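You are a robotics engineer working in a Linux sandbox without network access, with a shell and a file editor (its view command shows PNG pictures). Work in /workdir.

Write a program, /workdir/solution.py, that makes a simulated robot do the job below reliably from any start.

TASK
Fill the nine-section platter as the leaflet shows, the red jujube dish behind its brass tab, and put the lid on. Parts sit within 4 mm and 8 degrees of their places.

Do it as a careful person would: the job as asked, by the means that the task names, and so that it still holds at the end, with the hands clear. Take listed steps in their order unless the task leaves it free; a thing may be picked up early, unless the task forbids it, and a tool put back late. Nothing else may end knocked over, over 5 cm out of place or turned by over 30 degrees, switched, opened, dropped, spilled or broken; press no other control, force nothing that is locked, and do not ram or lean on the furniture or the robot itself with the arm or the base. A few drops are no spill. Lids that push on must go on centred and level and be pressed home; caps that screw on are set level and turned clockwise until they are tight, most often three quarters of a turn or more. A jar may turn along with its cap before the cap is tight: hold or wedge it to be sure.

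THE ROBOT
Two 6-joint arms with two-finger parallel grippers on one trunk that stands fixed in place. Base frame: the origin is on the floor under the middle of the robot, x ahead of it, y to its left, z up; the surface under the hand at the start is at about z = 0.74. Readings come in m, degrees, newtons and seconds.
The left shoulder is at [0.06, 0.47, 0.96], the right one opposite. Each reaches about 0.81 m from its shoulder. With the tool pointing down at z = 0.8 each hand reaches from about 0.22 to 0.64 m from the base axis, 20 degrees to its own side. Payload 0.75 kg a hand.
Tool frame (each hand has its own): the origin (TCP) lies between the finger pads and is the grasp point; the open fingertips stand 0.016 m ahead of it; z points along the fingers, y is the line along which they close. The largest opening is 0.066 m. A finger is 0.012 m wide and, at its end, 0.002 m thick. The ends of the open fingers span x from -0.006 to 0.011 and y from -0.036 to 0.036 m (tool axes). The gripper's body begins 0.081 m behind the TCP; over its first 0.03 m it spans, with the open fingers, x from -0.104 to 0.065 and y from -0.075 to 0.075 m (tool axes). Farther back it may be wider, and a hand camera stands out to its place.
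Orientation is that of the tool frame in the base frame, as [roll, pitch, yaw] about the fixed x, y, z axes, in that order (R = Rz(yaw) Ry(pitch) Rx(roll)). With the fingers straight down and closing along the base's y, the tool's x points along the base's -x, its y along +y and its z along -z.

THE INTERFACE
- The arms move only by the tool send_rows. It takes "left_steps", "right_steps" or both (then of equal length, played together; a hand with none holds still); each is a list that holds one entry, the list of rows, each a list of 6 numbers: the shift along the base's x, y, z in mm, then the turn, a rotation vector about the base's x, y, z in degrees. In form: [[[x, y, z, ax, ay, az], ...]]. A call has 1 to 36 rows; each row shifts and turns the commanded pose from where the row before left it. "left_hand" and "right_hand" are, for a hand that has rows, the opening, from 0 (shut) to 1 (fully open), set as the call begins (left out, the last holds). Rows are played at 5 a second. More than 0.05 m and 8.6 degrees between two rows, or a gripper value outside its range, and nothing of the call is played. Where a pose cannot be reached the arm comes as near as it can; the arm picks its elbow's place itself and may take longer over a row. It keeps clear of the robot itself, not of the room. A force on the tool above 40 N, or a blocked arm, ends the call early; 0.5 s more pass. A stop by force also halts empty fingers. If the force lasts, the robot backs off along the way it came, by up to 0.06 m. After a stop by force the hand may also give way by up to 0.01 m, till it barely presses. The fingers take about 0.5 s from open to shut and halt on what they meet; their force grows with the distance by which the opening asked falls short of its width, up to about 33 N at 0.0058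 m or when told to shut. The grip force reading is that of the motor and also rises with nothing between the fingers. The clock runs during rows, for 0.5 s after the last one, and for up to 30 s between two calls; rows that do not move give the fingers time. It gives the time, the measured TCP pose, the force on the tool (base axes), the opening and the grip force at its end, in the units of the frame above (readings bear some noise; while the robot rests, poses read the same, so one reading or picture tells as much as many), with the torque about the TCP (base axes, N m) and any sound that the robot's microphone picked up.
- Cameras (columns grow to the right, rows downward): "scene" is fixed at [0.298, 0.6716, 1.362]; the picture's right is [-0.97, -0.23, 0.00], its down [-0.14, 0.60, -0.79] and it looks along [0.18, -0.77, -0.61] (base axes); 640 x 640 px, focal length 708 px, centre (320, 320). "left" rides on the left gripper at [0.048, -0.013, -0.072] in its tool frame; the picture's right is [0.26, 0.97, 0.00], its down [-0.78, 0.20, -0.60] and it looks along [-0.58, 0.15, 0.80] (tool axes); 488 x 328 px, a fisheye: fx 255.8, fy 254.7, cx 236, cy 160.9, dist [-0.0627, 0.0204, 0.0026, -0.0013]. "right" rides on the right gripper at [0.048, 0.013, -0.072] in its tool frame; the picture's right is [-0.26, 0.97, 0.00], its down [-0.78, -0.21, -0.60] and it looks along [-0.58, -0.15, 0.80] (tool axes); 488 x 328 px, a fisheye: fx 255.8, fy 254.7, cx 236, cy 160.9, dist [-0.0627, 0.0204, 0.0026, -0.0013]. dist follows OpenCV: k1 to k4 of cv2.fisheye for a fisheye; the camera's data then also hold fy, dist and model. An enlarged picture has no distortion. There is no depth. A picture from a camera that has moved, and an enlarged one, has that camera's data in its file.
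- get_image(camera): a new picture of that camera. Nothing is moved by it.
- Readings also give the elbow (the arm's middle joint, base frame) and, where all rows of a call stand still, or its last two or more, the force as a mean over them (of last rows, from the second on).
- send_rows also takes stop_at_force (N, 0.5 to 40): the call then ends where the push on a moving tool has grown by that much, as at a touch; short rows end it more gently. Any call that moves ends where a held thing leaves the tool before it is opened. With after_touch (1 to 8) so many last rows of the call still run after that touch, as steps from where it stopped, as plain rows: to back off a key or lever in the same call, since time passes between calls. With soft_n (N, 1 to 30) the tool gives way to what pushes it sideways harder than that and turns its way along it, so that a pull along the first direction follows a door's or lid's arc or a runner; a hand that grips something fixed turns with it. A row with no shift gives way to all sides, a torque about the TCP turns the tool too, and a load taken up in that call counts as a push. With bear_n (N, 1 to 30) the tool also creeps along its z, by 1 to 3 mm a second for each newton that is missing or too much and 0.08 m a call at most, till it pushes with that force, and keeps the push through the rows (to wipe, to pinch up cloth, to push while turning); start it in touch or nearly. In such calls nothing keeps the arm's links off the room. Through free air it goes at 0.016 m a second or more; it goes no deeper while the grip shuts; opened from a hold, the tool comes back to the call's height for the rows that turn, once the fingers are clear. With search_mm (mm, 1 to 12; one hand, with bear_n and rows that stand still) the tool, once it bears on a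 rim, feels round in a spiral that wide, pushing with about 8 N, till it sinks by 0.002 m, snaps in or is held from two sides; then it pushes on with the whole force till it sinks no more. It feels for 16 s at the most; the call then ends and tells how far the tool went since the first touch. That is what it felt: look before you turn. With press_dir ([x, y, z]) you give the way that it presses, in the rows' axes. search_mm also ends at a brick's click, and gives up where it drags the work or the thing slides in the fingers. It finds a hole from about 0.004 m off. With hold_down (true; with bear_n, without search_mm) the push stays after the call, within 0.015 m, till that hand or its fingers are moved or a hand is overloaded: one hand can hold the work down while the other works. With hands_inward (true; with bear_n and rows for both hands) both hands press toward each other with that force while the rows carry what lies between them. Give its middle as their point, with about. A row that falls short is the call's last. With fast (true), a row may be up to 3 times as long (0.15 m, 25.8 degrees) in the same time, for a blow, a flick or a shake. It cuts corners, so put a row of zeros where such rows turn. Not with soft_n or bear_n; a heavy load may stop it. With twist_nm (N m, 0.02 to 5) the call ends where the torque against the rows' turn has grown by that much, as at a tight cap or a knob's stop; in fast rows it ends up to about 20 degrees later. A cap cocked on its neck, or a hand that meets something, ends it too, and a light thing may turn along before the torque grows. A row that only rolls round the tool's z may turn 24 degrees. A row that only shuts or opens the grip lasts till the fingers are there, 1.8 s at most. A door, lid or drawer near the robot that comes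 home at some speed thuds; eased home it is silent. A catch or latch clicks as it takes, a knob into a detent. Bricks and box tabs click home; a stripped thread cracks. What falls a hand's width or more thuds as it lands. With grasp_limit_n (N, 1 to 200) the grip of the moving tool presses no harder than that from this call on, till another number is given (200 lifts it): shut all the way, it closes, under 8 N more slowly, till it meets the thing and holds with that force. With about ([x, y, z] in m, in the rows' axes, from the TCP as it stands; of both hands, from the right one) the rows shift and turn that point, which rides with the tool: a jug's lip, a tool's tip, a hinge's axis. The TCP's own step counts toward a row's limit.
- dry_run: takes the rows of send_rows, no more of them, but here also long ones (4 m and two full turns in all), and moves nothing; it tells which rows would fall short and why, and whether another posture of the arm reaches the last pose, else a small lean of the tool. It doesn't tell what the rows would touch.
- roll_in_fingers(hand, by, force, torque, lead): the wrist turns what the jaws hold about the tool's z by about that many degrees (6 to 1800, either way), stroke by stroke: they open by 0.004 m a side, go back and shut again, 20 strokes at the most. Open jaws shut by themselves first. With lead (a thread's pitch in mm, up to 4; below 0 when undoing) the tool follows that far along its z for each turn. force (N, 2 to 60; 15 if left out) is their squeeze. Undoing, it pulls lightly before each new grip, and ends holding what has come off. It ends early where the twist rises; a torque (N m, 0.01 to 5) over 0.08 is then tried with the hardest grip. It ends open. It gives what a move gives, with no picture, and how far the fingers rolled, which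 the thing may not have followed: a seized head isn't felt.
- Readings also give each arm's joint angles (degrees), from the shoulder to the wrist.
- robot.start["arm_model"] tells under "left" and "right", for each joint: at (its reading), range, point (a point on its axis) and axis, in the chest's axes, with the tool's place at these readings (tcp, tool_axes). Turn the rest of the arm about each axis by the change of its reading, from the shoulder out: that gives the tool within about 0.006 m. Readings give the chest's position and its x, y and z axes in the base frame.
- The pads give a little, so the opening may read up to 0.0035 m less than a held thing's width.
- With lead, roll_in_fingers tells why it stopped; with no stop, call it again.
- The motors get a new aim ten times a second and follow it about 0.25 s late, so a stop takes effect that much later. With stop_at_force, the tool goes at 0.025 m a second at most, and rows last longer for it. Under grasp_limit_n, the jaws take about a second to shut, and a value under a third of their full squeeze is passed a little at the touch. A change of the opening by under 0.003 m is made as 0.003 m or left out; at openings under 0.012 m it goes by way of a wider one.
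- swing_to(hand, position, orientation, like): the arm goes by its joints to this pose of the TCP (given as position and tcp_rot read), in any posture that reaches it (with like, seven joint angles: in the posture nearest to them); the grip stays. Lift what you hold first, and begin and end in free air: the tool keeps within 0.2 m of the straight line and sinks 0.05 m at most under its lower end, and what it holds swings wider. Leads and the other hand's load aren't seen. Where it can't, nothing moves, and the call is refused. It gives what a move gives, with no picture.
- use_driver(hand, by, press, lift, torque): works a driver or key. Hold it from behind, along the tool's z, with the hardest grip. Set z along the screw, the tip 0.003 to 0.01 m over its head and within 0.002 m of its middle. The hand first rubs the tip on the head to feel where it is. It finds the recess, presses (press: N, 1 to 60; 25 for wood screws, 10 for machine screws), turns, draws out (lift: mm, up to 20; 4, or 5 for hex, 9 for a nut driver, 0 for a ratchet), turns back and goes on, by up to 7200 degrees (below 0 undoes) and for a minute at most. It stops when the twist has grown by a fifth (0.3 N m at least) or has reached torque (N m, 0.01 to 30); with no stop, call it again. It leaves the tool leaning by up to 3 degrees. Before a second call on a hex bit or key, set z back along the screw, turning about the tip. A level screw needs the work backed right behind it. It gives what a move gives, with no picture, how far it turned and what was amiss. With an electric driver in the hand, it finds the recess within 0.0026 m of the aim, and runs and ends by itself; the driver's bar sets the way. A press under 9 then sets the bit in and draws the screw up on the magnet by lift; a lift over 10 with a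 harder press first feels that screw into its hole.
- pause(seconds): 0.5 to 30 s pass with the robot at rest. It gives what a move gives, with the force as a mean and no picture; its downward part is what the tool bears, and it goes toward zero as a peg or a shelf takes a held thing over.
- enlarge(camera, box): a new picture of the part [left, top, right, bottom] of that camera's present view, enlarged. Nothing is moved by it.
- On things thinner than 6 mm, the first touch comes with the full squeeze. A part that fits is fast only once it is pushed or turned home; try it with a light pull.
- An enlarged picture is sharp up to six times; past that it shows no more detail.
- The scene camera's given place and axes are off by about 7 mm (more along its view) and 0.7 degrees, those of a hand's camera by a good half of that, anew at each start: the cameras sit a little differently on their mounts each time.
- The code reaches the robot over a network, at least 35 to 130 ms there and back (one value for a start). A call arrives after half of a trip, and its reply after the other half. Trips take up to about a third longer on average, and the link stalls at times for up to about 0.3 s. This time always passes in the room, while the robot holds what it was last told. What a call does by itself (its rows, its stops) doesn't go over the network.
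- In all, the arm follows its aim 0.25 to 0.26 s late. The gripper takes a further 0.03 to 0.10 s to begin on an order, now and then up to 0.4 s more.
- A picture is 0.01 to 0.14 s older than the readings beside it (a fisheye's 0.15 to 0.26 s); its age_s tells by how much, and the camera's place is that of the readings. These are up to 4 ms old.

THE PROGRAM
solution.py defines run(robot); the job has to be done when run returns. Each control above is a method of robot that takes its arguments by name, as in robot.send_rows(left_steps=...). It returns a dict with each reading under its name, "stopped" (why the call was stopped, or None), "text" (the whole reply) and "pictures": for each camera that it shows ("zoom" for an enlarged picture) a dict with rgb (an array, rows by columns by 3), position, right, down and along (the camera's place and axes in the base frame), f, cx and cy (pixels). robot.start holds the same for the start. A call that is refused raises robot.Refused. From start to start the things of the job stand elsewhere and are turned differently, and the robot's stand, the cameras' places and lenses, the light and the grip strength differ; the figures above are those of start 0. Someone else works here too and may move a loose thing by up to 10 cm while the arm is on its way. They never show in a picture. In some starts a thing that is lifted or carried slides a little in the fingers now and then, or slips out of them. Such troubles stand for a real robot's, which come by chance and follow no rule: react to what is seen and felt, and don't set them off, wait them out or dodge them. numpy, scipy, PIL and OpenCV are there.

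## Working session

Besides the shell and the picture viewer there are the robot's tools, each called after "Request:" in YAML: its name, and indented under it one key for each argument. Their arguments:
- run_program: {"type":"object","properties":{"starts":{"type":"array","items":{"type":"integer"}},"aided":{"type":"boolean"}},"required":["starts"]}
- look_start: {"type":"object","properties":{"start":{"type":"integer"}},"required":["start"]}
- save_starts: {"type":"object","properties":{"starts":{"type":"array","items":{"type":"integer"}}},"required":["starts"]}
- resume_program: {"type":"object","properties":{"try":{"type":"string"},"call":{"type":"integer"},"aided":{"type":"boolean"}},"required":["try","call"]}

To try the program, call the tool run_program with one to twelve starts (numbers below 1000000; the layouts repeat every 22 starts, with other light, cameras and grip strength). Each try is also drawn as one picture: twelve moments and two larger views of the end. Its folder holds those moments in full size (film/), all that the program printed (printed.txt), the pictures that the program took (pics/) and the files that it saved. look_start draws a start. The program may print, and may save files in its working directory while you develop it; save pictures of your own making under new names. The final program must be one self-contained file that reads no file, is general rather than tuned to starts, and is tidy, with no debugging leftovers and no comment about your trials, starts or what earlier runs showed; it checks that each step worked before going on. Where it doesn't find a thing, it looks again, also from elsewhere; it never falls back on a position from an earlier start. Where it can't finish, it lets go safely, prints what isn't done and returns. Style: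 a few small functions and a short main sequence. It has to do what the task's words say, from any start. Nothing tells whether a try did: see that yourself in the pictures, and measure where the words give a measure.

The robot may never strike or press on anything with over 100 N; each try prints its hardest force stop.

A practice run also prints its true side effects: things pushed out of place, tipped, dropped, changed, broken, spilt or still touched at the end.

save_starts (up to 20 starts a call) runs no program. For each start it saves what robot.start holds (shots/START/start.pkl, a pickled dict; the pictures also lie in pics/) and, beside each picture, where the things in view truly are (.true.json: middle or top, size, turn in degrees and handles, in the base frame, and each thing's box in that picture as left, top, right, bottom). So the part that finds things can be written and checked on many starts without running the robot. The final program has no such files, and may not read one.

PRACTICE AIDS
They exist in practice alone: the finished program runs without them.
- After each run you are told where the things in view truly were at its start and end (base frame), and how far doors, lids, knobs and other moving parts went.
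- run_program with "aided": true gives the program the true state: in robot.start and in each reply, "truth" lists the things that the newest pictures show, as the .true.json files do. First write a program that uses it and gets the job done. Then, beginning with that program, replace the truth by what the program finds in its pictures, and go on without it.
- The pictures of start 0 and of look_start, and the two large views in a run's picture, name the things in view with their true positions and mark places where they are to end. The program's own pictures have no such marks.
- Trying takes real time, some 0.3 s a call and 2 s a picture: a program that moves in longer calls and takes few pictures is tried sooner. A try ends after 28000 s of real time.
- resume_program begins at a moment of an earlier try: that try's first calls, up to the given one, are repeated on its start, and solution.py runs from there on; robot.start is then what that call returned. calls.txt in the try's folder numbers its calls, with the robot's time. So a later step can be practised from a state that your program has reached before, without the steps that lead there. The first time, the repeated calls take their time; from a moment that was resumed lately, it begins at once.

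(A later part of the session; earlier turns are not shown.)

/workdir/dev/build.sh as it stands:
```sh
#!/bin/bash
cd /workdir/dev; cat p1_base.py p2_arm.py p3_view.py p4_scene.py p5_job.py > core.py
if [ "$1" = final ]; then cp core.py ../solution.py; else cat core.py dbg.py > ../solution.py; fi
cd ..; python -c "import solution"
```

```bash
cd /workdir/dev; cat p5_job.py; cat dbg.py; cat summ.py; ls ../runs
```

```text
# ---------------------------------------------------------------- handling

WORK_X = 360
LEANS = (0, 10, -10, 17, -17, 24, -24, 30, 35, 40)


def grasps(shape, into_platter):
    """Tool poses in a part's frame. They lean only about the line along which the fingers close."""
    if shape is WEDGE:
        holds = [(90, 0), (-90, 0)] + [(0, 2), (180, 2)] * (not into_platter)
    else:
        holds = [(turn, 0) for turn in range(0, 360, 45)]
    depth = 19 if shape is LID else 10 if into_platter else 18
    return np.array([pose((x, 0, shape.height - depth / 2), turn, 180 - lean) @ pose((-5, 0, depth / 2 - 13.3))
                     for turn, x in holds for lean in LEANS])


def by_flanks(thing, holds):
    """Whether each hold is by a wedge's tapering sides, from between which it can shoot out."""
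    return (thing.shape is WEDGE) & (abs(holds[..., 1, 1]) > 0.7)


def room(scene, thing, places):
    """How much room the thing would have beside the others at each place."""
    return np.min([norm(places[..., :2] - other.pose[:2, 3], axis=-1) - other.shape.radius
                   for other in scene.known(thing)], 0) - thing.shape.radius


def open_way(scene, thing, ends):
    return room(scene, thing, np.linspace(thing.pose[:3, 3], ends[..., :3, 3], 20)).min(0) > 0


def free_spots(scene, thing):
    """Poses on the bare table at which a dish can be set down to be taken anew."""
    places = grid([255, 285, 315], np.arange(-300, 301, 30), [TABLE])
    return np.array([pose(place, yaw) for place in places[room(scene, thing, places) > 5]
                     for yaw in range(0, 360 // thing.shape.symmetry, 30)])


def plan(scene, thing):
    """The arm, the grasp, and either the seat or a spot on the table for the thing's next move."""
    others, seats = scene.known(thing), np.array(scene.seats(thing))
    fine, rough = grasps(thing.shape, True), grasps(thing.shape, False)
    spots = free_spots(scene, thing)
    seating = {arm: arm.strain(scene.platter.pose @ seats[:, None] @ fine, others) for arm in scene.arms}
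    retaking = np.array([arm.strain(spots[:, None] @ fine, others) for arm in scene.arms])
    onward = (retaking + np.array([seating[arm].min(0, keepdims=True) for arm in scene.arms]).clip(max=18)).min((0, 2))
    detour = 4 + onward[:, None] + by_flanks(thing, rough) * np.where(open_way(scene, thing, spots), 3, 25)[:, None]
    options = []
    for arm in scene.arms:
        for holds, targets, later in ((fine, seats, seating[arm]),
                                      (rough, spots, arm.strain(spots[:, None] @ rough, others) + detour)):
            costs = arm.strain(thing.pose @ holds, others) + later
            target, hold = np.unravel_index(costs.argmin(), costs.shape)
            options.append((costs.min(), arm, holds[hold], targets[target], targets is seats))
    cost, *best = min(options, key=lambda option: option[0])
    if np.isinf(cost):
        thing.lose()
        raise Trouble(f"no way to reach the {thing.name}")
    return best


def see(scene, arm, *things):
    """Makes sure by the arm's camera that the things are where they should be."""
    for _ in range(2):
        _, seen = scene.look(arm, things[0])
        unseen = [thing for thing in things if thing not in seen]
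        if not unseen:
            return
    if not scene.holder(unseen[0]):
        unseen[0].lose()
    scene.miss(unseen[0], "is not where it should be")


def hover(arm, goal, height, within, watch):
    """Brings the hand to goal(height), looking and correcting until it is close enough."""
    for _ in range(4):
        arm.settle(goal(height), 0.8 * within)
        watch()
        if misfit(goal(height), arm.tool()) < within:
            return
    if misfit(goal(height), arm.tool()) > within + 2:
        arm.fail(goal(0), "does not get there")


def pick(scene, arm, thing, grasp):
    def goal(height):
        return thing.pose @ raised(grasp, height)

    def watch():
        see(scene, arm, thing)

    depth = thing.shape.height - carried(grasp, FINGERTIPS)[:, 2].min()
    scene.use(arm).travel(goal(depth + 40), 880)
    hover(arm, goal, depth + 40, 12, watch)
    hover(arm, goal, depth + 7, 1.8, watch)
    arm.settle(goal(0), 1.5)
    if abs(difference(goal(0), arm.tool())[2]) > 2:
        arm.move(goal(0), pace=6)
    if misfit(goal(0), arm.tool()) < 3.5:
        arm.hand(0)
    if not 15 < arm.opening < 63:
        arm.fail(goal(0), f"missed the {thing.name}")
    arm.held, arm.grip, arm.taken_at = thing, inv(arm.tool()) @ thing.pose, thing.pose
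    arm.move(raised(arm.tool(), 25), pace=8)
    if thing is not scene.lid:
        watch()


def carry(scene, arm, goal):
    """Carries the held thing above all others; one that is held by its flanks stays low where it can."""
    low = by_flanks(arm.held, arm.grip) and open_way(scene, arm.held, goal @ arm.grip)
    arm.travel(goal, (TRAY + 20 if low else 830) + arm.tool()[2, 3] - (arm.tool() @ arm.grip)[2, 3])


def release(scene, arm):
    thing, arm.held = arm.held, None
    scene.put(thing, levelled(arm.tool() @ arm.grip, thing.shape.height), spread(2, 3, 0.5, 3))
    arm.hand(1)
    arm.move(raised(arm.tool(), 35), pace=8)


def set_down(scene, arm, at):
    goal = at @ inv(arm.grip)
    carry(scene, arm, raised(goal, 15))
    arm.settle(raised(goal, 15), 4)
    arm.move(raised(goal, -2), pace=4)
    release(scene, arm)


def seat(scene, arm, thing, target):
    """Lowers the held thing into its place. The lid blinds its hand's camera, so the other one watches."""
    def goal(height):
        return scene.platter.pose @ raised(target, height) @ inv(arm.grip)

    def watch(*others):
        see(scene, eye, thing, *others)

    eye = next(other for other in scene.arms if (other is arm) != (thing is scene.lid))
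    carry(scene, arm, goal(50))
    if eye is not arm:
        eye.travel(pose(scene.platter.pose[:3, 3] + [0, 240 * eye.sign, 130], -90 * eye.sign, 145), 900)
    for height, within in ((50, 2.5), (29, 1.6)):  # any lower, the thing may hide the platter
        hover(arm, goal, height, within, lambda: watch(scene.platter))
    for _ in range(4):
        hover(arm, goal, 14, 1.4, watch)
        arm.move(goal(-2), pace=4)
        watch()
        if scene.seated(thing):
            release(scene, arm)
            return watch()
    arm.fail(goal(0), f"cannot seat the {thing.name}")


def plan_slide(scene, shift):
    """The arm, and the tool poses in the platter's frame by which two fingertips shift it."""
    tips, play = ((76, 0, 19), -14) if shift[0] < 0 else ((128, 0, 50), 22)
    face = min((scene.platter.pose @ pose(yaw=45 * k) for k in range(8)), key=lambda at: at[0, 0])
    ways = np.array([[pose(share * (shift + [play, 0, 0])) @ face @ pose(tips, 180, 180 - lean) @ pose((-5, 0, -13.3))
                      for lean in range(5, 50, 5)] for share in (0, 0.3, 0.6, 0.85, 1)])
    arm = min(scene.arms, key=lambda arm: arm.strain(ways, []).min(1).sum())
    costs = arm.strain(ways, [])
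    if np.isinf(costs.min(1)).any():
        raise Trouble("no way to slide the platter")
    return arm, inv(scene.platter.pose) @ ways[np.arange(len(ways)), costs.argmin(1)]


def slide(scene, x):
    """Draws the empty platter nearer by its wall, or pushes the covered one away."""
    platter = scene.platter
    shift = np.array([x - platter.pose[0, 3], 0, 0])
    arm, way = plan_slide(scene, shift)
    scene.use(arm).travel(raised(platter.pose @ way[0], 60), 880)
    see(scene, arm, platter)
    scene.home_x = scene.home_x or platter.pose[0, 3]
    arm.hand(0.65)
    arm.settle(raised(platter.pose @ way[0], 25), 4)
    arm.settle(platter.pose @ way[0], 3)
    for tool in platter.pose @ way[1:]:
        arm.move(tool, pace=8)
    clear = pose(-15 * shift / norm(shift)) @ arm.tool()
    arm.move(clear, raised(clear, 70))
    arm.hand(1)
    scene.put(platter, pose(shift) @ platter.pose, spread(7, 0.3, 0.1, 4))
    see(scene, arm, platter)


# ---------------------------------------------------------------- the job
# Each step makes one move toward its end, and gives True once it finds that end reached.

def draw_near(scene):
    return scene.platter.pose[0, 3] < WORK_X + 25 or slide(scene, WORK_X)


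def install(scene, name):
    thing = scene.named(name)
    if scene.seated(thing):
        scene.attach(thing)
        return True
    arm, grasp, target, in_platter = plan(scene, thing)
    pick(scene, arm, thing, grasp)
    if in_platter:
        seat(scene, arm, thing, target)
    else:
        set_down(scene, arm, target)
        see(scene, arm, thing)


def push_back(scene):
    return scene.platter.pose[0, 3] > scene.home_x - 25 or slide(scene, scene.home_x)


def let_go(scene):
    """Puts back what a hand still holds, and lifts the open hands clear."""
    for arm in scene.arms:
        with suppress(Trouble):
            if arm.held:
                arm.hand(0)
                if arm.opening > 15:
                    set_down(scene, arm, arm.taken_at)
        if arm.held:
            arm.held.pose = arm.tool() @ arm.grip
            arm.held.lose()
            arm.held = None
        with suppress(Trouble):
            arm.hand(1)
            arm.move(raised(arm.tool(), max(880 - arm.tool()[2, 3], 0)), pace=12)


def persist(step, scene, *details):
    """Repeats a step until it is done, clearing up after each mishap."""
    scene.proof = PROOF
    for _ in range(12):
        try:
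            scene.survey()
            if step(scene, *details):
                return
        except Trouble as trouble:
            let_go(scene)
            if scene.proof < 0.62:
                raise
            print(f"Trying again: {trouble}.")
    raise Trouble("too many tries")


def run(robot):
    scene = Scene(robot)
    try:
        for arm in scene.arms:
            arm.travel(pose((270, 300 * arm.sign, 860), -80 * arm.sign, 190), 860)
            arm.picture()
        persist(draw_near, scene)
        for name in STEPS + ("lid",):
            persist(install, scene, name)
        persist(push_back, scene)
    except Trouble as trouble:
        left = [thing.name for thing in scene.things if thing is not scene.platter]
        print(f"Given up: {trouble}. Not in place: {', '.join(left) or 'the covered platter'}.")
    for arm in scene.arms:
        with suppress(Trouble):
            park(arm)


# ==== development log
import pickle as _pk, time as _time, traceback as _tb
np.set_printoptions(precision=1, suppress=True, linewidth=200)
_LOG, _CALLS, _ST = [], [], {'n': 0, 'pic': -1, 'truth': {}}
def _say(*a): _LOG.append(f"[{_ST['n']} p{_ST['pic']}] " + ' '.join(str(x) for x in a))
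def _deg(d): return d * np.repeat([1, 180 / np.pi], 3)
class _Robot:
    def __init__(s, r): s.r, s.start, s.Refused = r, r.start, r.Refused
    def __getattr__(s, k):
        def f(**kw):
            out = getattr(s.r, k)(**kw); _ST['n'] += 1; _ST['pic'] += k == 'enlarge'
            _CALLS.append((k, kw, out))
            if k == 'enlarge' and out.get('truth'): _ST['truth'] = {t['name']: t for t in out['truth']}
            if 'out of reach' in out.get('text', ''): _say('REACH', out['text'].split('can: ')[1][:110])
            if out.get('stopped'): _say('STOPPED', out['stopped'])
            for w in ('thud', 'sound', 'click'):
                if k != 'enlarge' and w in out.get('text', ''): _say('SOUND', [l for l in out['text'].split('\n') if w in l]); break
            return out
        return f
def _wrap(owner, name, before=None, after=None):
    f = owner[name] if isinstance(owner, dict) else getattr(owner, name)
    def g(*a, **k):
        if before: before(*a, **k)
        r = f(*a, **k)
        if after: after(r, *a, **k)
        return r
    owner.__setitem__(name, g) if isinstance(owner, dict) else setattr(owner, name, g)
def _true(t):
    x = next((v for k, v in _ST['truth'].items() if (t.name + ' dish' == k or k == {'platter': 'eight-sided platter', 'lid': 'platter lid'}.get(t.name))), None)
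    if x is None or t.pose is None: return ''
    c = carried(t.pose, np.array([[8 * (t.name == 'platter'), 0, 17 if t.name == 'platter' else t.shape.height / 2]]))[0] - 1000 * np.array(x['centre'])
    p = 360 / t.shape.symmetry; dy = (np.degrees(np.arctan2(t.pose[1, 0], t.pose[0, 0])) - x['yaw'] + 90 + p / 2) % p - p / 2
    return f"err{c}{dy:.0f}" + (f" TILT{x['tilt']}" if x['tilt'] else '')
_SHOTS = []
def _looked(r, sc, arm, sub=None):
    v, seen = r
    _SHOTS.append((_ST['pic'], v.camera.copy(), [(t.name, t.pose.copy(), t in seen) for t in sc.known()], sc.platter.shape.edges, sc.platter.shape.solids))
    _say('look', arm.side, ' '.join(_ST.pop('fits', [])), '|', *[f"{t.name[:4]} {_true(t)}" for t in dict.fromkeys(seen) if t is _ST.get('thing') or t is sc.platter])
def _fitted(r, v, shape, *a): _ST['prev'] = _ST.get('last'); _ST['last'] = r
def _confirmed(r, sc, arm, v, t, start, margin=0): _ST.setdefault('fits', []).append(f"{'' if r else '!'}{t.name[:4]}:{_ST['last'].share:.2f}/{_ST['last'].score:.0f}")
def _moved(r, arm, *goals, **k): _say('  move', arm.side, 'miss', _deg(difference(arm.tool(), goals[-1])), 'F', np.array(_CALLS[-1][2][arm.side + '_force']), f'w{arm.opening:.1f}')
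def _planned(r, sc, t):
    _ST['thing'] = t; g = r[1]
    _say('PLAN', t.name, r[0].side, 'at', t.pose[:3, 3], f"turn {np.degrees(np.arctan2(-g[0,1],g[1,1])):.0f} lean {np.degrees(np.arcsin(g[2,0]*-1)):.0f}", 'seat' if r[3] else f'spot {r[2][:2,3]}', f'tilt{np.degrees(np.arccos(min(t.pose[2,2],1))):.0f}')
def _rel(sc, t): return _deg(sc.seating(t)[1])
_wrap(Scene, 'look', after=_looked); _wrap(View, 'best_fit', after=_fitted); _wrap(Scene, 'confirm', after=_confirmed); _wrap(Arm, 'move', after=_moved)
_wrap(Arm, 'hand', after=lambda r, arm, o: _say('  hand', o, f'w{arm.opening:.1f}', _CALLS[-1][2][arm.side + '_grasp_force']))
_wrap(Scene, 'discover', after=lambda r, sc, a, v, sh, *f: _say('discover' + '-tilt' * len(f), *_ST.pop('fits', []), 'missing', len(sc.missing())))
_wrap(Scene, 'recover', after=lambda r, sc, a, v, t: _say('recover', *_ST.pop('fits', []), 'missing', len(sc.missing())))
_wrap(Scene, 'survey', before=lambda sc: _ST.update(m=sc.missing()), after=lambda r, sc: _ST['m'] and _say('SURVEY', *[f"{t.name[:4]}{t.pose[:3,3]}" for t in _ST['m']], *[np.degrees(a.offsets) for a in sc.arms]))
_wrap(globals(), 'plan', after=_planned)
_wrap(globals(), 'pick', after=lambda r, sc, arm, t, g: _say('PICKED', t.name, 'grip', _deg(difference(inv(arm.grip), g))))
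_wrap(globals(), 'seat', after=lambda r, sc, arm, t, tg: _say('PLACED', t.name, _rel(sc, t)))
_wrap(Scene, 'seated', after=lambda r, sc, t: None if norm(_rel(sc, t)[:2]) > 30 else _say('  seated', r, _rel(sc, t)))
def print(*a, _p=print): _say('PRINT', *a); _p(*a)
_wrap(globals(), 'slide', after=lambda r, sc, goal: _say('SLID', goal, sc.platter.pose[:3, 3]))
_wrap(Scene, 'examine', after=lambda r, sc, v, t, e: _ST.setdefault('fits', []).append(f"EX{'' if r else '!'}:{_ST['prev'].share:.2f}/{_ST['prev'].score:.0f}{_ST['last'].score - _ST['prev'].score:+.0f},t{np.degrees(np.arccos(min(t.pose[2,2],1))):.0f}"))
_run = run
def run(robot):
    t0 = _time.process_time()
    try: _run(_Robot(robot))
    except Exception as e: _say('EXC', _tb.format_exc()); print('EXC', repr(e))
    print('calls', _ST['n'], 'pics', _ST['pic'] + 1, 'cpu', round(_time.process_time() - t0))
    open('log.txt', 'w').write('\n'.join(_LOG) + '\n'); _pk.dump((robot.start, _CALLS, _SHOTS), open('log.pkl', 'wb'))
import sys,glob,re,pickle,numpy as np
# compact verdict for each try of a run: true seating errors from the last truth that showed each part
W=["jujube","pine nut","pumpkin seed","persimmon","black bean","ginkgo","sweet potato","chestnut"]
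for d in sorted(glob.glob(f'/workdir/runs/{sys.argv[1]}_start*'),key=lambda d:int(d.split('start')[1].split('_')[0])):
    L=open(d+'/log.txt').read().split('\n'); s,C,sh=pickle.load(open(d+'/log.pkl','rb')); last={}
    for k,kw,o in C:
        t={x['name']:x for x in o.get('truth',[])} if k=='enlarge' else {}
        if 'eight-sided platter' in t:
            p=t['eight-sided platter']; a=np.radians(p['yaw']-90); c=1000*np.array(p['centre'][:2])-8*np.array([np.cos(a),np.sin(a)])
            for n,x in t.items():
                n=n.replace(' dish','')
                if n in W: b=a+np.radians(45*W.index(n)); e=1000*np.array(x['centre'][:2])-c-63.3*np.array([np.cos(b),np.sin(b)]); z=769
                elif n in('rice sweet','platter lid'): e=1000*np.array(x['centre'][:2])-c; z=777 if n[0]=='r' else 801
                else: continue
                last[n]=(np.linalg.norm(e),1000*x['centre'][2]-z,x['tilt'])
    bad={n[:9]:np.round(v).tolist() for n,v in last.items() if v[0]>3.5 or abs(v[1])>1.5 or v[2]>1}
    F=max(np.linalg.norm(o[k]) for _,_,o in C for k in('left_force','right_force') if k in o)
    ev=[re.sub(r' +',' ',l)[:95] for l in L if re.search('PRINT T|PRINT G|PRINT W|STOP|SOUND|REACH|EXC',l)]
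    print(d.split('/')[-1],'calls',len(C),'reseat',sum('seated False' in l for l in L),f'F{F:.0f}',('truth %d BAD %s'%(len(last),bad) if bad else 'truth %d ok'%len(last)) if last else '')
    for e in ev[:int(sys.argv[2]) if len(sys.argv)>2 else 6]: print('   ',e)
003_start1
004_start1
005_start0
005_start2
005_start3
005_start4
005_start6
005_start7
006_start0
007_start1
007_start2
007_start3
008_start0
008_start1
008_start2
009_start10
009_start2
009_start3
009_start4
009_start5
009_start6
009_start7
009_start8
010_start8
011_start10
011_start14
011_start2
011_start3
011_start4
011_start6
012_start3
013_start3
014_start11
014_start3
015_start12
015_start13
015_start14
015_start15
015_start16
015_start17
015_start19
015_start5
015_start7
015_start9
016_start18
016_start19
016_start20
016_start21
016_start23
016_start28
016_start30
016_start33
017_start20
018_start101
019_start102
019_start103
019_start104
019_start105
019_start106
019_start107
019_start108
019_start109
019_start110
019_start111
019_start112
020_start102
020_start105
020_start108
020_start109
021_start108
022_start113
022_start114
022_start115
022_start116
022_start117
022_start118
022_start119
022_start120
022_start121
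022_start122
022_start123
022_start124
```

```bash
cd /workdir/dev; ./build.sh
```

```text
(no output)
```

Request:
run_program:
  starts: [125]
  aided: true

```text
start 125: the program ran to its end; ended at 744 s after 328 calls; force stops 0; side effects: none; picture: runs/023_start125/film.png
truly, at the start (base frame, m): eight-sided platter middle [0.54, -0.035, 0.757], turned -92.0 degrees; jujube dish middle [0.526, 0.137, 0.767], turned -135.0 degrees; pine nut dish middle [0.509, -0.231, 0.767], turned -88.0 degrees; pumpkin seed dish middle [0.431, 0.27, 0.767], turned -88.0 degrees; persimmon dish middle [0.416, -0.241, 0.767], turned -81.0 degrees; black bean dish middle [0.619, 0.27, 0.767], turned -94.0 degrees; ginkgo dish middle [0.431, 0.16, 0.767], turned -88.0 degrees; sweet potato dish middle [0.602, -0.22, 0.767], turned -81.0 degrees; chestnut dish middle [0.525, 0.27, 0.767], turned -94.0 degrees; rice sweet dish middle [0.634, 0.161, 0.775], turned -107.0 degrees; platter lid middle [0.52, -0.425, 0.779], turned -90.0 degrees; slim dish tray middle [0.509, -0.231, 0.745], turned -84.0 degrees; wide dish tray middle [0.525, 0.215, 0.745], turned -90.0 degrees
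truly, at the end (base frame, m): eight-sided platter middle [0.545, -0.04, 0.757], turned -92.0 degrees; jujube dish middle [0.49, -0.038, 0.769], turned -92.0 degrees; pine nut dish middle [0.506, -0.084, 0.769], turned -48.0 degrees; pumpkin seed dish middle [0.549, -0.104, 0.769], turned -2.0 degrees; persimmon dish middle [0.595, -0.087, 0.769], turned 42.0 degrees; black bean dish middle [0.616, -0.043, 0.769], turned 87.0 degrees; ginkgo dish middle [0.599, 0.003, 0.769], turned 132.0 degrees; chestnut dish middle [0.51, 0.006, 0.769], turned -137.0 degrees; rice sweet dish middle [0.552, -0.04, 0.777], turned -92.0 degrees; platter lid middle [0.554, -0.041, 0.801], turned 88.0 degrees; slim dish tray middle [0.509, -0.231, 0.745], turned -84.0 degrees; wide dish tray middle [0.525, 0.215, 0.745], turned -90.0 degrees
calls 328 pics 105 cpu 139
```

Request:
run_program:
  starts: [126,127,128,129,130,131,132,133,134,135,136,137]
  aided: true

```text
start 126: the program ran to its end; ended at 754 s after 336 calls; force stops 0; side effects: none; picture: runs/024_start126/film.png
truly, at the start (base frame, m): eight-sided platter middle [0.539, -0.032, 0.757], turned -89.0 degrees; jujube dish middle [0.531, 0.164, 0.767], turned -89.0 degrees; pine nut dish middle [0.514, -0.226, 0.767], turned -89.0 degrees; pumpkin seed dish middle [0.441, 0.278, 0.767], turned -90.0 degrees; persimmon dish middle [0.421, -0.235, 0.767], turned -82.0 degrees; black bean dish middle [0.629, 0.271, 0.767], turned -96.0 degrees; ginkgo dish middle [0.437, 0.168, 0.767], turned -90.0 degrees; sweet potato dish middle [0.608, -0.218, 0.767], turned -82.0 degrees; chestnut dish middle [0.535, 0.274, 0.767], turned -96.0 degrees; rice sweet dish middle [0.625, 0.161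, 0.775], turned -90.0 degrees; platter lid middle [0.545, -0.421, 0.779], turned -92.0 degrees; slim dish tray middle [0.514, -0.226, 0.745], turned -85.0 degrees; wide dish tray middle [0.533, 0.219, 0.745], turned -92.0 degrees
truly, at the end (base frame, m): eight-sided platter middle [0.546, -0.042, 0.757], turned -91.0 degrees; jujube dish middle [0.491, -0.042, 0.769], turned -91.0 degrees; pumpkin seed dish middle [0.551, -0.106, 0.769], turned -1.0 degrees; persimmon dish middle [0.597, -0.089, 0.769], turned 44.0 degrees; black bean dish middle [0.617, -0.043, 0.769], turned 89.0 degrees; ginkgo dish middle [0.598, 0.002, 0.769], turned 134.0 degrees; chestnut dish middle [0.508, 0.003, 0.769], turned -136.0 degrees; rice sweet dish middle [0.553, -0.043, 0.777], turned -46.0 degrees; platter lid middle [0.555, -0.043, 0.801], turned 89.0 degrees; slim dish tray middle [0.514, -0.226, 0.745], turned -85.0 degrees; wide dish tray middle [0.533, 0.219, 0.745], turned -92.0 degrees
calls 336 pics 106 cpu 155

start 127: the program ran to its end; ended at 747 s after 313 calls; force stops 0; side effects: none; picture: runs/024_start127/film.png
truly, at the start (base frame, m): eight-sided platter middle [0.575, 0.001, 0.757], turned -91.0 degrees; jujube dish middle [0.58, 0.201, 0.767], turned -85.0 degrees; pine nut dish middle [0.559, -0.187, 0.767], turned -90.0 degrees; pumpkin seed dish middle [0.481, 0.307, 0.767], turned -86.0 degrees; persimmon dish middle [0.465, -0.193, 0.767], turned -83.0 degrees; black bean dish middle [0.669, 0.315, 0.767], turned -92.0 degrees; ginkgo dish middle [0.486, 0.197, 0.767], turned -86.0 degrees; sweet potato dish middle [0.652, -0.181, 0.767], turned -83.0 degrees; chestnut dish middle [0.575, 0.311, 0.767],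 turned -92.0 degrees; rice sweet dish middle [0.674, 0.205, 0.775], turned -86.0 degrees; platter lid middle [0.57, -0.377, 0.779], turned -89.0 degrees; slim dish tray middle [0.559, -0.187, 0.745], turned -86.0 degrees; wide dish tray middle [0.577, 0.256, 0.745], turned -88.0 degrees
truly, at the end (base frame, m): eight-sided platter middle [0.578, -0.004, 0.757], turned -91.0 degrees; jujube dish middle [0.522, -0.004, 0.769], turned -91.0 degrees; pumpkin seed dish middle [0.584, -0.068, 0.769], turned -1.0 degrees; persimmon dish middle [0.63, -0.051, 0.769], turned 44.0 degrees; black bean dish middle [0.649, -0.006, 0.769], turned 89.0 degrees; ginkgo dish middle [0.63, 0.04, 0.769], turned 134.0 degrees; chestnut dish middle [0.541, 0.041, 0.769], turned -136.0 degrees; rice sweet dish middle [0.585, -0.004, 0.777], turned 179.0 degrees; platter lid middle [0.587, -0.004, 0.801], turned 89.0 degrees; wide dish tray middle [0.577, 0.256, 0.745], turned -88.0 degrees; slim dish tray middle [0.559, -0.187, 0.745], turned -86.0 degrees
calls 313 pics 101 cpu 154

start 128: the program ran to its end; ended at 712 s after 236 calls; force stops 0; side effects: none; picture: runs/024_start128/film.png
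truly, at the start (base frame, m): eight-sided platter middle [0.52, -0.05, 0.757], turned -91.0 degrees; jujube dish middle [0.524, 0.149, 0.767], turned -89.0 degrees; pine nut dish middle [0.513, -0.238, 0.767], turned -97.0 degrees; pumpkin seed dish middle [0.434, 0.262, 0.767], turned -90.0 degrees; persimmon dish middle [0.419, -0.233, 0.767], turned -90.0 degrees; black bean dish middle [0.621, 0.256, 0.767], turned -96.0 degrees; ginkgo dish middle [0.43, 0.152, 0.767], turned -90.0 degrees; sweet potato dish middle [0.607, -0.243, 0.767], turned -90.0 degrees; chestnut dish middle [0.528, 0.259, 0.767], turned -96.0 degrees; rice sweet dish middle [0.618, 0.146, 0.775], turned -90.0 degrees; platter lid middle [0.52, -0.425, 0.779], turned -90.0 degrees; wide dish tray middle [0.526, 0.204, 0.745], turned -92.0 degrees; slim dish tray middle [0.513, -0.238, 0.745], turned -93.0 degrees
truly, at the end (base frame, m): eight-sided platter middle [0.357, -0.049, 0.757], turned -90.0 degrees; jujube dish middle [0.524, 0.149, 0.767], turned -89.0 degrees; pine nut dish middle [0.513, -0.238, 0.767], turned -97.0 degrees; pumpkin seed dish middle [0.236, 0.057, 0.76], turned -91.0 degrees; persimmon dish middle [0.409, -0.094, 0.769], turned 45.0 degrees; black bean dish middle [0.621, 0.256, 0.767], turned -96.0 degrees; ginkgo dish middle [0.43, 0.152, 0.767], turned -90.0 degrees; sweet potato dish middle [0.607, -0.243, 0.767], turned -90.0 degrees; chestnut dish middle [0.528, 0.259, 0.767], turned -96.0 degrees; rice sweet dish middle [0.618, 0.146, 0.775], turned -90.0 degrees; platter lid middle [0.52, -0.425, 0.779], turned -90.0 degrees; slim dish tray middle [0.513, -0.238, 0.745], turned -93.0 degrees; wide dish tray middle [0.526, 0.204, 0.745], turned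 -92.0 degrees
Trying again: the right arm stopped: stopped in row 7 (right hand): the held thing left the tool; the commanded pose is now the measured one.
Trying again: the pumpkin seed is not where it should be.
Trying again: the pumpkin seed is nowhere to be seen.
Trying again: the pumpkin seed is nowhere to be seen.
Trying again: the pumpkin seed is nowhere to be seen.
Given up: the pumpkin seed is nowhere to be seen. Not in place: lid, rice sweet, jujube, pine nut, chestnut, ginkgo, sweet potato, black bean, pumpkin seed.
calls 236 pics 83 cpu 228

start 129: the program ran to its end; ended at 1445 s after 742 calls; force stops 0; side effects: none; picture: runs/024_start129/film.png
truly, at the start (base frame, m): eight-sided platter middle [0.56, 0.01, 0.757], turned -90.0 degrees; jujube dish middle [0.59, 0.203, 0.767], turned -84.0 degrees; pine nut dish middle [0.563, -0.171, 0.767], turned -93.0 degrees; pumpkin seed dish middle [0.491, 0.309, 0.767], turned -85.0 degrees; persimmon dish middle [0.469, -0.173, 0.767], turned -86.0 degrees; black bean dish middle [0.679, 0.318, 0.767], turned -91.0 degrees; ginkgo dish middle [0.496, 0.199, 0.767], turned -85.0 degrees; sweet potato dish middle [0.657, -0.169, 0.767], turned -86.0 degrees; chestnut dish middle [0.585, 0.313, 0.767], turned -91.0 degrees; rice sweet dish middle [0.684, 0.208, 0.775], turned -85.0 degrees; platter lid middle [0.568, -0.378, 0.779], turned -78.0 degrees; slim dish tray middle [0.563, -0.171, 0.745], turned -89.0 degrees
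truly, at the end (base frame, m): eight-sided platter middle [0.277, -0.028, 0.757], turned -28.0 degrees; jujube dish middle [0.251, -0.076, 0.769], turned -27.0 degrees; pine nut dish middle [0.298, -0.08, 0.769], turned 17.0 degrees; pumpkin seed dish middle [0.335, -0.05, 0.769], turned 62.0 degrees; persimmon dish middle [0.34, -0.003, 0.769], turned 107.0 degrees; black bean dish middle [0.679, 0.318, 0.767], turned -91.0 degrees; ginkgo dish middle [0.496, 0.199, 0.767], turned -85.0 degrees; sweet potato dish middle [0.314, -0.241, 0.76], turned 90.0 degrees; chestnut dish middle [0.211, -0.039, 0.776], turned 39.0 degrees; rice sweet dish middle [0.684, 0.208, 0.775], turned -85.0 degrees; platter lid middle [0.568, -0.378, 0.779], turned -78.0 degrees; wide dish tray middle [0.587, 0.259, 0.745], turned -87.0 degrees; slim dish tray middle [0.563, -0.171, 0.745], turned -89.0 degrees
Trying again: the pumpkin seed is not where it should be.
Trying again: the left hand cannot seat the chestnut.
Trying again: the right hand cannot seat the sweet potato.
Trying again: the right hand cannot seat the sweet potato.
Trying again: the right hand does not get there.
Trying again: the right hand does not get there.
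Trying again: the right hand does not get there.
Given up: too many tries. Not in place: lid, rice sweet, sweet potato, ginkgo, black bean.
calls 742 pics 203 cpu 286

start 130: the program ran to its end; ended at 1227 s after 439 calls; force stops 0; side effects: none; picture: runs/024_start130/film.png
truly, at the start (base frame, m): eight-sided platter middle [0.51, -0.09, 0.757], turned -90.0 degrees; jujube dish middle [0.533, 0.108, 0.767], turned -84.0 degrees; pine nut dish middle [0.537, -0.275, 0.767], turned -97.0 degrees; pumpkin seed dish middle [0.433, 0.213, 0.767], turned -85.0 degrees; persimmon dish middle [0.443, -0.271, 0.767], turned -90.0 degrees; black bean dish middle [0.621, 0.223, 0.767], turned -91.0 degrees; ginkgo dish middle [0.439, 0.103, 0.767], turned -85.0 degrees; sweet potato dish middle [0.631, -0.279, 0.767], turned -90.0 degrees; chestnut dish middle [0.527, 0.218, 0.767], turned -91.0 degrees; rice sweet dish middle [0.627, 0.113, 0.775], turned -85.0 degrees; platter lid middle [0.519, -0.47, 0.779], turned -97.0 degrees; slim dish tray middle [0.537, -0.275, 0.745], turned -93.0 degrees; wide dish tray middle [0.53, 0.163, 0.745], turned -87.0 degrees
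truly, at the end (base frame, m): eight-sided platter middle [0.52, -0.089, 0.757], turned -91.0 degrees; jujube dish middle [0.464, -0.089, 0.769], turned -90.0 degrees; pumpkin seed dish middle [0.526, -0.153, 0.769], turned -1.0 degrees; persimmon dish middle [0.571, -0.135, 0.769], turned 44.0 degrees; black bean dish middle [0.59, -0.09, 0.769], turned 89.0 degrees; ginkgo dish middle [0.572, -0.046, 0.769], turned 134.0 degrees; sweet potato dish middle [0.528, -0.027, 0.769], turned 179.0 degrees; chestnut dish middle [0.483, -0.044, 0.769], turned -135.0 degrees; rice sweet dish middle [0.527, -0.09, 0.777], turned -91.0 degrees; platter lid middle [0.529, -0.09, 0.801], turned 89.0 degrees; slim dish tray middle [0.537, -0.275, 0.745], turned -93.0 degrees; wide dish tray middle [0.53, 0.163, 0.745], turned -87.0 degrees
Trying again: the right arm stopped: stopped in row 7 (right hand): the held thing left the tool; the commanded pose is now the measured one.
Trying again: the black bean is nowhere to be seen.
Trying again: the black bean is nowhere to be seen.
Trying again: the black bean is nowhere to be seen.
calls 439 pics 150 cpu 358

start 131: the program ran to its end; ended at 881 s after 402 calls; force stops 0; side effects: none; picture: runs/024_start131/film.png
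truly, at the start (base frame, m): eight-sided platter middle [0.522, -0.084, 0.757], turned -89.0 degrees; jujube dish middle [0.525, 0.11, 0.767], turned -87.0 degrees; pine nut dish middle [0.525, -0.269, 0.767], turned -93.0 degrees; pumpkin seed dish middle [0.431, 0.22, 0.767], turned -88.0 degrees; persimmon dish middle [0.431, -0.271, 0.767], turned -86.0 degrees; black bean dish middle [0.619, 0.22, 0.767], turned -94.0 degrees; ginkgo dish middle [0.431, 0.11, 0.767], turned -88.0 degrees; sweet potato dish middle [0.619, -0.267, 0.767], turned -86.0 degrees; chestnut dish middle [0.525, 0.22, 0.767], turned -94.0 degrees; rice sweet dish middle [0.619, 0.11, 0.775], turned -88.0 degrees; platter lid middle [0.524, -0.465, 0.779], turned -94.0 degrees; slim dish tray middle [0.525, -0.269, 0.745], turned -89.0 degrees; wide dish tray middle [0.525, 0.165, 0.745], turned -90.0 degrees
truly, at the end (base frame, m): eight-sided platter middle [0.529, -0.085, 0.757], turned -89.0 degrees; jujube dish middle [0.473, -0.086, 0.769], turned -89.0 degrees; pumpkin seed dish middle [0.537, -0.149, 0.769], turned 1.0 degrees; persimmon dish middle [0.581, -0.129, 0.769], turned 46.0 degrees; black bean dish middle [0.599, -0.084, 0.769], turned 91.0 degrees; ginkgo dish middle [0.58, -0.04, 0.769], turned 136.0 degrees; sweet potato dish middle [0.535, -0.023, 0.769], turned -179.0 degrees; chestnut dish middle [0.491, -0.042, 0.769], turned -133.0 degrees; rice sweet dish middle [0.536, -0.085, 0.777], turned -89.0 degrees; platter lid middle [0.538, -0.086, 0.801], turned 91.0 degrees; slim dish tray middle [0.525, -0.269, 0.745], turned -89.0 degrees; wide dish tray middle [0.525, 0.165, 0.745], turned -90.0 degrees
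Trying again: the right arm stopped: stopped in row 19 (right hand): the held thing left the tool; the commanded pose is now the measured one.
Trying again: the left arm stopped: stopped in row 7 (left hand): the held thing left the tool; the commanded pose is now the measured one.
calls 402 pics 122 cpu 183

start 132: the program ran to its end; ended at 799 s after 348 calls; force stops 0; side effects: none; picture: runs/024_start132/film.png
truly, at the start (base frame, m): eight-sided platter middle [0.534, -0.045, 0.757], turned -87.0 degrees; jujube dish middle [0.525, 0.16, 0.767], turned -87.0 degrees; pine nut dish middle [0.539, -0.239, 0.767], turned -96.0 degrees; pumpkin seed dish middle [0.431, 0.27, 0.767], turned -88.0 degrees; persimmon dish middle [0.445, -0.235, 0.767], turned -89.0 degrees; black bean dish middle [0.619, 0.27, 0.767], turned -94.0 degrees; ginkgo dish middle [0.437, 0.14, 0.767], turned 100.0 degrees; sweet potato dish middle [0.633, -0.243, 0.767], turned -89.0 degrees; chestnut dish middle [0.525, 0.27, 0.767], turned -94.0 degrees; rice sweet dish middle [0.608, 0.149, 0.775], turned 152.0 degrees; platter lid middle [0.52, -0.425, 0.779], turned -90.0 degrees; slim dish tray middle [0.539, -0.239, 0.745], turned -92.0 degrees; wide dish tray middle [0.525, 0.215, 0.745], turned -90.0 degrees
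truly, at the end (base frame, m): eight-sided platter middle [0.542, -0.048, 0.757], turned -88.0 degrees; jujube dish middle [0.486, -0.05, 0.769], turned -88.0 degrees; pine nut dish middle [0.506, -0.094, 0.769], turned -43.0 degrees; pumpkin seed dish middle [0.551, -0.11, 0.769], turned 2.0 degrees; persimmon dish middle [0.595, -0.09, 0.769], turned 47.0 degrees; black bean dish middle [0.613, -0.046, 0.769], turned 92.0 degrees; ginkgo dish middle [0.592, -0.002, 0.769], turned 137.0 degrees; chestnut dish middle [0.503, -0.005, 0.769], turned -133.0 degrees; rice sweet dish middle [0.549, -0.048, 0.777], turned 137.0 degrees; platter lid middle [0.551, -0.048, 0.801], turned 92.0 degrees; wide dish tray middle [0.525, 0.215, 0.745], turned -90.0 degrees; slim dish tray middle [0.539, -0.239, 0.745], turned -92.0 degrees
Trying again: the right arm stopped: stopped in row 7 (right hand): the held thing left the tool; the commanded pose is now the measured one.
calls 348 pics 107 cpu 169

start 133: the program ran to its end; ended at 766 s after 321 calls; force stops 0; side effects: none; picture: runs/024_start133/film.png
truly, at the start (base frame, m): eight-sided platter middle [0.533, -0.035, 0.757], turned -95.0 degrees; jujube dish middle [0.525, 0.16, 0.767], turned -87.0 degrees; pine nut dish middle [0.525, -0.23, 0.767], turned -94.0 degrees; pumpkin seed dish middle [0.431, 0.27, 0.767], turned -88.0 degrees; persimmon dish middle [0.431, -0.23, 0.767], turned -87.0 degrees; black bean dish middle [0.619, 0.27, 0.767], turned -94.0 degrees; ginkgo dish middle [0.431, 0.16, 0.767], turned -88.0 degrees; sweet potato dish middle [0.619, -0.23, 0.767], turned -87.0 degrees; chestnut dish middle [0.525, 0.27, 0.767], turned -94.0 degrees; rice sweet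 dish middle [0.619, 0.16, 0.775], turned -88.0 degrees; platter lid middle [0.528, -0.412, 0.779], turned -87.0 degrees; slim dish tray middle [0.525, -0.23, 0.745], turned -90.0 degrees; wide dish tray middle [0.525, 0.215, 0.745], turned -90.0 degrees
truly, at the end (base frame, m): eight-sided platter middle [0.537, -0.035, 0.757], turned -94.0 degrees; jujube dish middle [0.482, -0.032, 0.769], turned -94.0 degrees; pine nut dish middle [0.497, -0.077, 0.769], turned -49.0 degrees; pumpkin seed dish middle [0.54, -0.099, 0.769], turned -4.0 degrees; persimmon dish middle [0.586, -0.084, 0.769], turned 41.0 degrees; black bean dish middle [0.607, -0.04, 0.769], turned 86.0 degrees; ginkgo dish middle [0.592, 0.005, 0.769], turned 131.0 degrees; rice sweet dish middle [0.545, -0.036, 0.777], turned -139.0 degrees; platter lid middle [0.546, -0.036, 0.801], turned 86.0 degrees; slim dish tray middle [0.525, -0.23, 0.745], turned -90.0 degrees; wide dish tray middle [0.525, 0.215, 0.745], turned -90.0 degrees
Trying again: the left arm stopped: stopped in row 6 (left hand): the held thing left the tool; the commanded pose is now the measured one.
Trying again: the left arm stopped: stopped in row 7 (left hand): the held thing left the tool; the commanded pose is now the measured one.
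calls 321 pics 105 cpu 157

start 134: the program ran to its end; ended at 724 s after 308 calls; force stops 0; side effects: none; picture: runs/024_start134/film.png
truly, at the start (base frame, m): eight-sided platter middle [0.523, -0.089, 0.757], turned -90.0 degrees; jujube dish middle [0.516, 0.105, 0.767], turned -89.0 degrees; pine nut dish middle [0.51, -0.273, 0.767], turned -93.0 degrees; pumpkin seed dish middle [0.426, 0.219, 0.767], turned -90.0 degrees; persimmon dish middle [0.416, -0.274, 0.767], turned -86.0 degrees; black bean dish middle [0.614, 0.212, 0.767], turned -96.0 degrees; ginkgo dish middle [0.422, 0.109, 0.767], turned -90.0 degrees; sweet potato dish middle [0.604, -0.271, 0.767], turned -86.0 degrees; chestnut dish middle [0.52, 0.215, 0.767], turned -96.0 degrees; rice sweet dish middle [0.61, 0.102, 0.775], turned -90.0 degrees; platter lid middle [0.516, -0.467, 0.779], turned -92.0 degrees; slim dish tray middle [0.51, -0.273, 0.745], turned -89.0 degrees; wide dish tray middle [0.518, 0.16, 0.745], turned -92.0 degrees
truly, at the end (base frame, m): eight-sided platter middle [0.532, -0.09, 0.757], turned -90.0 degrees; jujube dish middle [0.476, -0.09, 0.769], turned -90.0 degrees; pine nut dish middle [0.495, -0.134, 0.769], turned -45.0 degrees; pumpkin seed dish middle [0.539, -0.153, 0.769], turned 0.0 degrees; persimmon dish middle [0.585, -0.135, 0.769], turned 45.0 degrees; black bean dish middle [0.602, -0.09, 0.769], turned 90.0 degrees; ginkgo dish middle [0.584, -0.044, 0.769], turned 135.0 degrees; chestnut dish middle [0.494, -0.045, 0.769], turned -135.0 degrees; rice sweet dish middle [0.539, -0.09, 0.777], turned -135.0 degrees; platter lid middle [0.541, -0.09, 0.801], turned 90.0 degrees; slim dish tray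 middle [0.51, -0.273, 0.745], turned -89.0 degrees; wide dish tray middle [0.518, 0.16, 0.745], turned -92.0 degrees
calls 308 pics 101 cpu 150

start 135: the program ran to its end; ended at 803 s after 361 calls; force stops 0; side effects: none; picture: runs/024_start135/film.png
truly, at the start (base frame, m): eight-sided platter middle [0.531, -0.037, 0.757], turned -86.0 degrees; jujube dish middle [0.525, 0.16, 0.767], turned -87.0 degrees; pine nut dish middle [0.535, -0.242, 0.767], turned -92.0 degrees; pumpkin seed dish middle [0.431, 0.27, 0.767], turned -88.0 degrees; persimmon dish middle [0.441, -0.246, 0.767], turned -85.0 degrees; black bean dish middle [0.636, 0.278, 0.767], turned -50.0 degrees; ginkgo dish middle [0.431, 0.16, 0.767], turned -88.0 degrees; sweet potato dish middle [0.613, -0.222, 0.767], turned 82.0 degrees; chestnut dish middle [0.525, 0.27, 0.767], turned -94.0 degrees; rice sweet dish middle [0.619, 0.16, 0.775], turned -88.0 degrees; platter lid middle [0.52, -0.425, 0.779], turned -90.0 degrees; slim dish tray middle [0.535, -0.242, 0.745], turned -88.0 degrees; wide dish tray middle [0.525, 0.215, 0.745], turned -90.0 degrees
truly, at the end (base frame, m): eight-sided platter middle [0.536, -0.037, 0.757], turned -87.0 degrees; jujube dish middle [0.48, -0.039, 0.769], turned -87.0 degrees; pine nut dish middle [0.501, -0.084, 0.769], turned -42.0 degrees; pumpkin seed dish middle [0.546, -0.099, 0.769], turned 3.0 degrees; persimmon dish middle [0.59, -0.079, 0.769], turned 48.0 degrees; black bean dish middle [0.606, -0.034, 0.769], turned 93.0 degrees; ginkgo dish middle [0.585, 0.01, 0.769], turned 138.0 degrees; chestnut dish middle [0.496, 0.006, 0.769], turned -132.0 degrees; rice sweet dish middle [0.543, -0.037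, 0.777], turned -87.0 degrees; platter lid middle [0.545, -0.037, 0.801], turned 93.0 degrees; slim dish tray middle [0.535, -0.242, 0.745], turned -88.0 degrees; wide dish tray middle [0.525, 0.215, 0.745], turned -90.0 degrees
calls 361 pics 110 cpu 162

start 136: the program ran to its end; ended at 830 s after 345 calls; force stops 0; side effects: none; picture: runs/024_start136/film.png
truly, at the start (base frame, m): eight-sided platter middle [0.533, -0.051, 0.757], turned -90.0 degrees; jujube dish middle [0.529, 0.161, 0.767], turned -82.0 degrees; pine nut dish middle [0.525, -0.23, 0.767], turned -94.0 degrees; pumpkin seed dish middle [0.426, 0.263, 0.767], turned -83.0 degrees; persimmon dish middle [0.431, -0.23, 0.767], turned -87.0 degrees; black bean dish middle [0.613, 0.279, 0.767], turned -89.0 degrees; ginkgo dish middle [0.435, 0.153, 0.767], turned -83.0 degrees; sweet potato dish middle [0.628, -0.256, 0.767], turned -116.0 degrees; chestnut dish middle [0.52, 0.271, 0.767], turned -89.0 degrees; rice sweet dish middle [0.623, 0.169, 0.775], turned -83.0 degrees; platter lid middle [0.52, -0.425, 0.779], turned -90.0 degrees; slim dish tray middle [0.525, -0.23, 0.745], turned -90.0 degrees; wide dish tray middle [0.524, 0.216, 0.745], turned -85.0 degrees
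truly, at the end (base frame, m): eight-sided platter middle [0.545, -0.053, 0.757], turned -89.0 degrees; jujube dish middle [0.49, -0.054, 0.769], turned -89.0 degrees; pine nut dish middle [0.508, -0.099, 0.769], turned -44.0 degrees; pumpkin seed dish middle [0.553, -0.117, 0.769], turned 1.0 degrees; persimmon dish middle [0.597, -0.097, 0.769], turned 46.0 degrees; black bean dish middle [0.615, -0.052, 0.769], turned 91.0 degrees; ginkgo dish middle [0.595, -0.008, 0.769], turned 136.0 degrees; chestnut dish middle [0.507, -0.01, 0.769], turned -133.0 degrees; rice sweet dish middle [0.552, -0.053, 0.777], turned -89.0 degrees; platter lid middle [0.554, -0.054, 0.801], turned 91.0 degrees; wide dish tray middle [0.524, 0.216, 0.745], turned -85.0 degrees; slim dish tray middle [0.525, -0.23, 0.745], turned -90.0 degrees
Trying again: the lid is not where it should be.
calls 345 pics 108 cpu 168

start 137: the program ran to its end; ended at 776 s after 343 calls; force stops 0; side effects: none; picture: runs/024_start137/film.png
truly, at the start (base frame, m): eight-sided platter middle [0.526, -0.036, 0.757], turned -89.0 degrees; jujube dish middle [0.527, 0.164, 0.767], turned -83.0 degrees; pine nut dish middle [0.528, -0.226, 0.767], turned -97.0 degrees; pumpkin seed dish middle [0.426, 0.268, 0.767], turned -84.0 degrees; persimmon dish middle [0.434, -0.221, 0.767], turned -90.0 degrees; black bean dish middle [0.614, 0.28, 0.767], turned -90.0 degrees; ginkgo dish middle [0.434, 0.158, 0.767], turned -84.0 degrees; sweet potato dish middle [0.637, -0.249, 0.767], turned -94.0 degrees; chestnut dish middle [0.52, 0.274, 0.767], turned -90.0 degrees; rice sweet dish middle [0.621, 0.171, 0.775], turned -84.0 degrees; platter lid middle [0.538,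 -0.419, 0.779], turned -85.0 degrees; slim dish tray middle [0.528, -0.226, 0.745], turned -93.0 degrees; wide dish tray middle [0.524, 0.219, 0.745], turned -86.0 degrees
truly, at the end (base frame, m): eight-sided platter middle [0.534, -0.04, 0.757], turned -88.0 degrees; jujube dish middle [0.479, -0.041, 0.769], turned -88.0 degrees; pumpkin seed dish middle [0.544, -0.103, 0.769], turned 2.0 degrees; persimmon dish middle [0.588, -0.083, 0.769], turned 47.0 degrees; black bean dish middle [0.605, -0.037, 0.769], turned 92.0 degrees; ginkgo dish middle [0.585, 0.008, 0.769], turned 137.0 degrees; chestnut dish middle [0.496, 0.004, 0.769], turned -133.0 degrees; rice sweet dish middle [0.542, -0.04, 0.777], turned -88.0 degrees; platter lid middle [0.544, -0.04, 0.801], turned 92.0 degrees; wide dish tray middle [0.524, 0.219, 0.745], turned -86.0 degrees; slim dish tray middle [0.528, -0.226, 0.745], turned -93.0 degrees
Trying again: the pumpkin seed is not where it should be.
calls 343 pics 104 cpu 157
```

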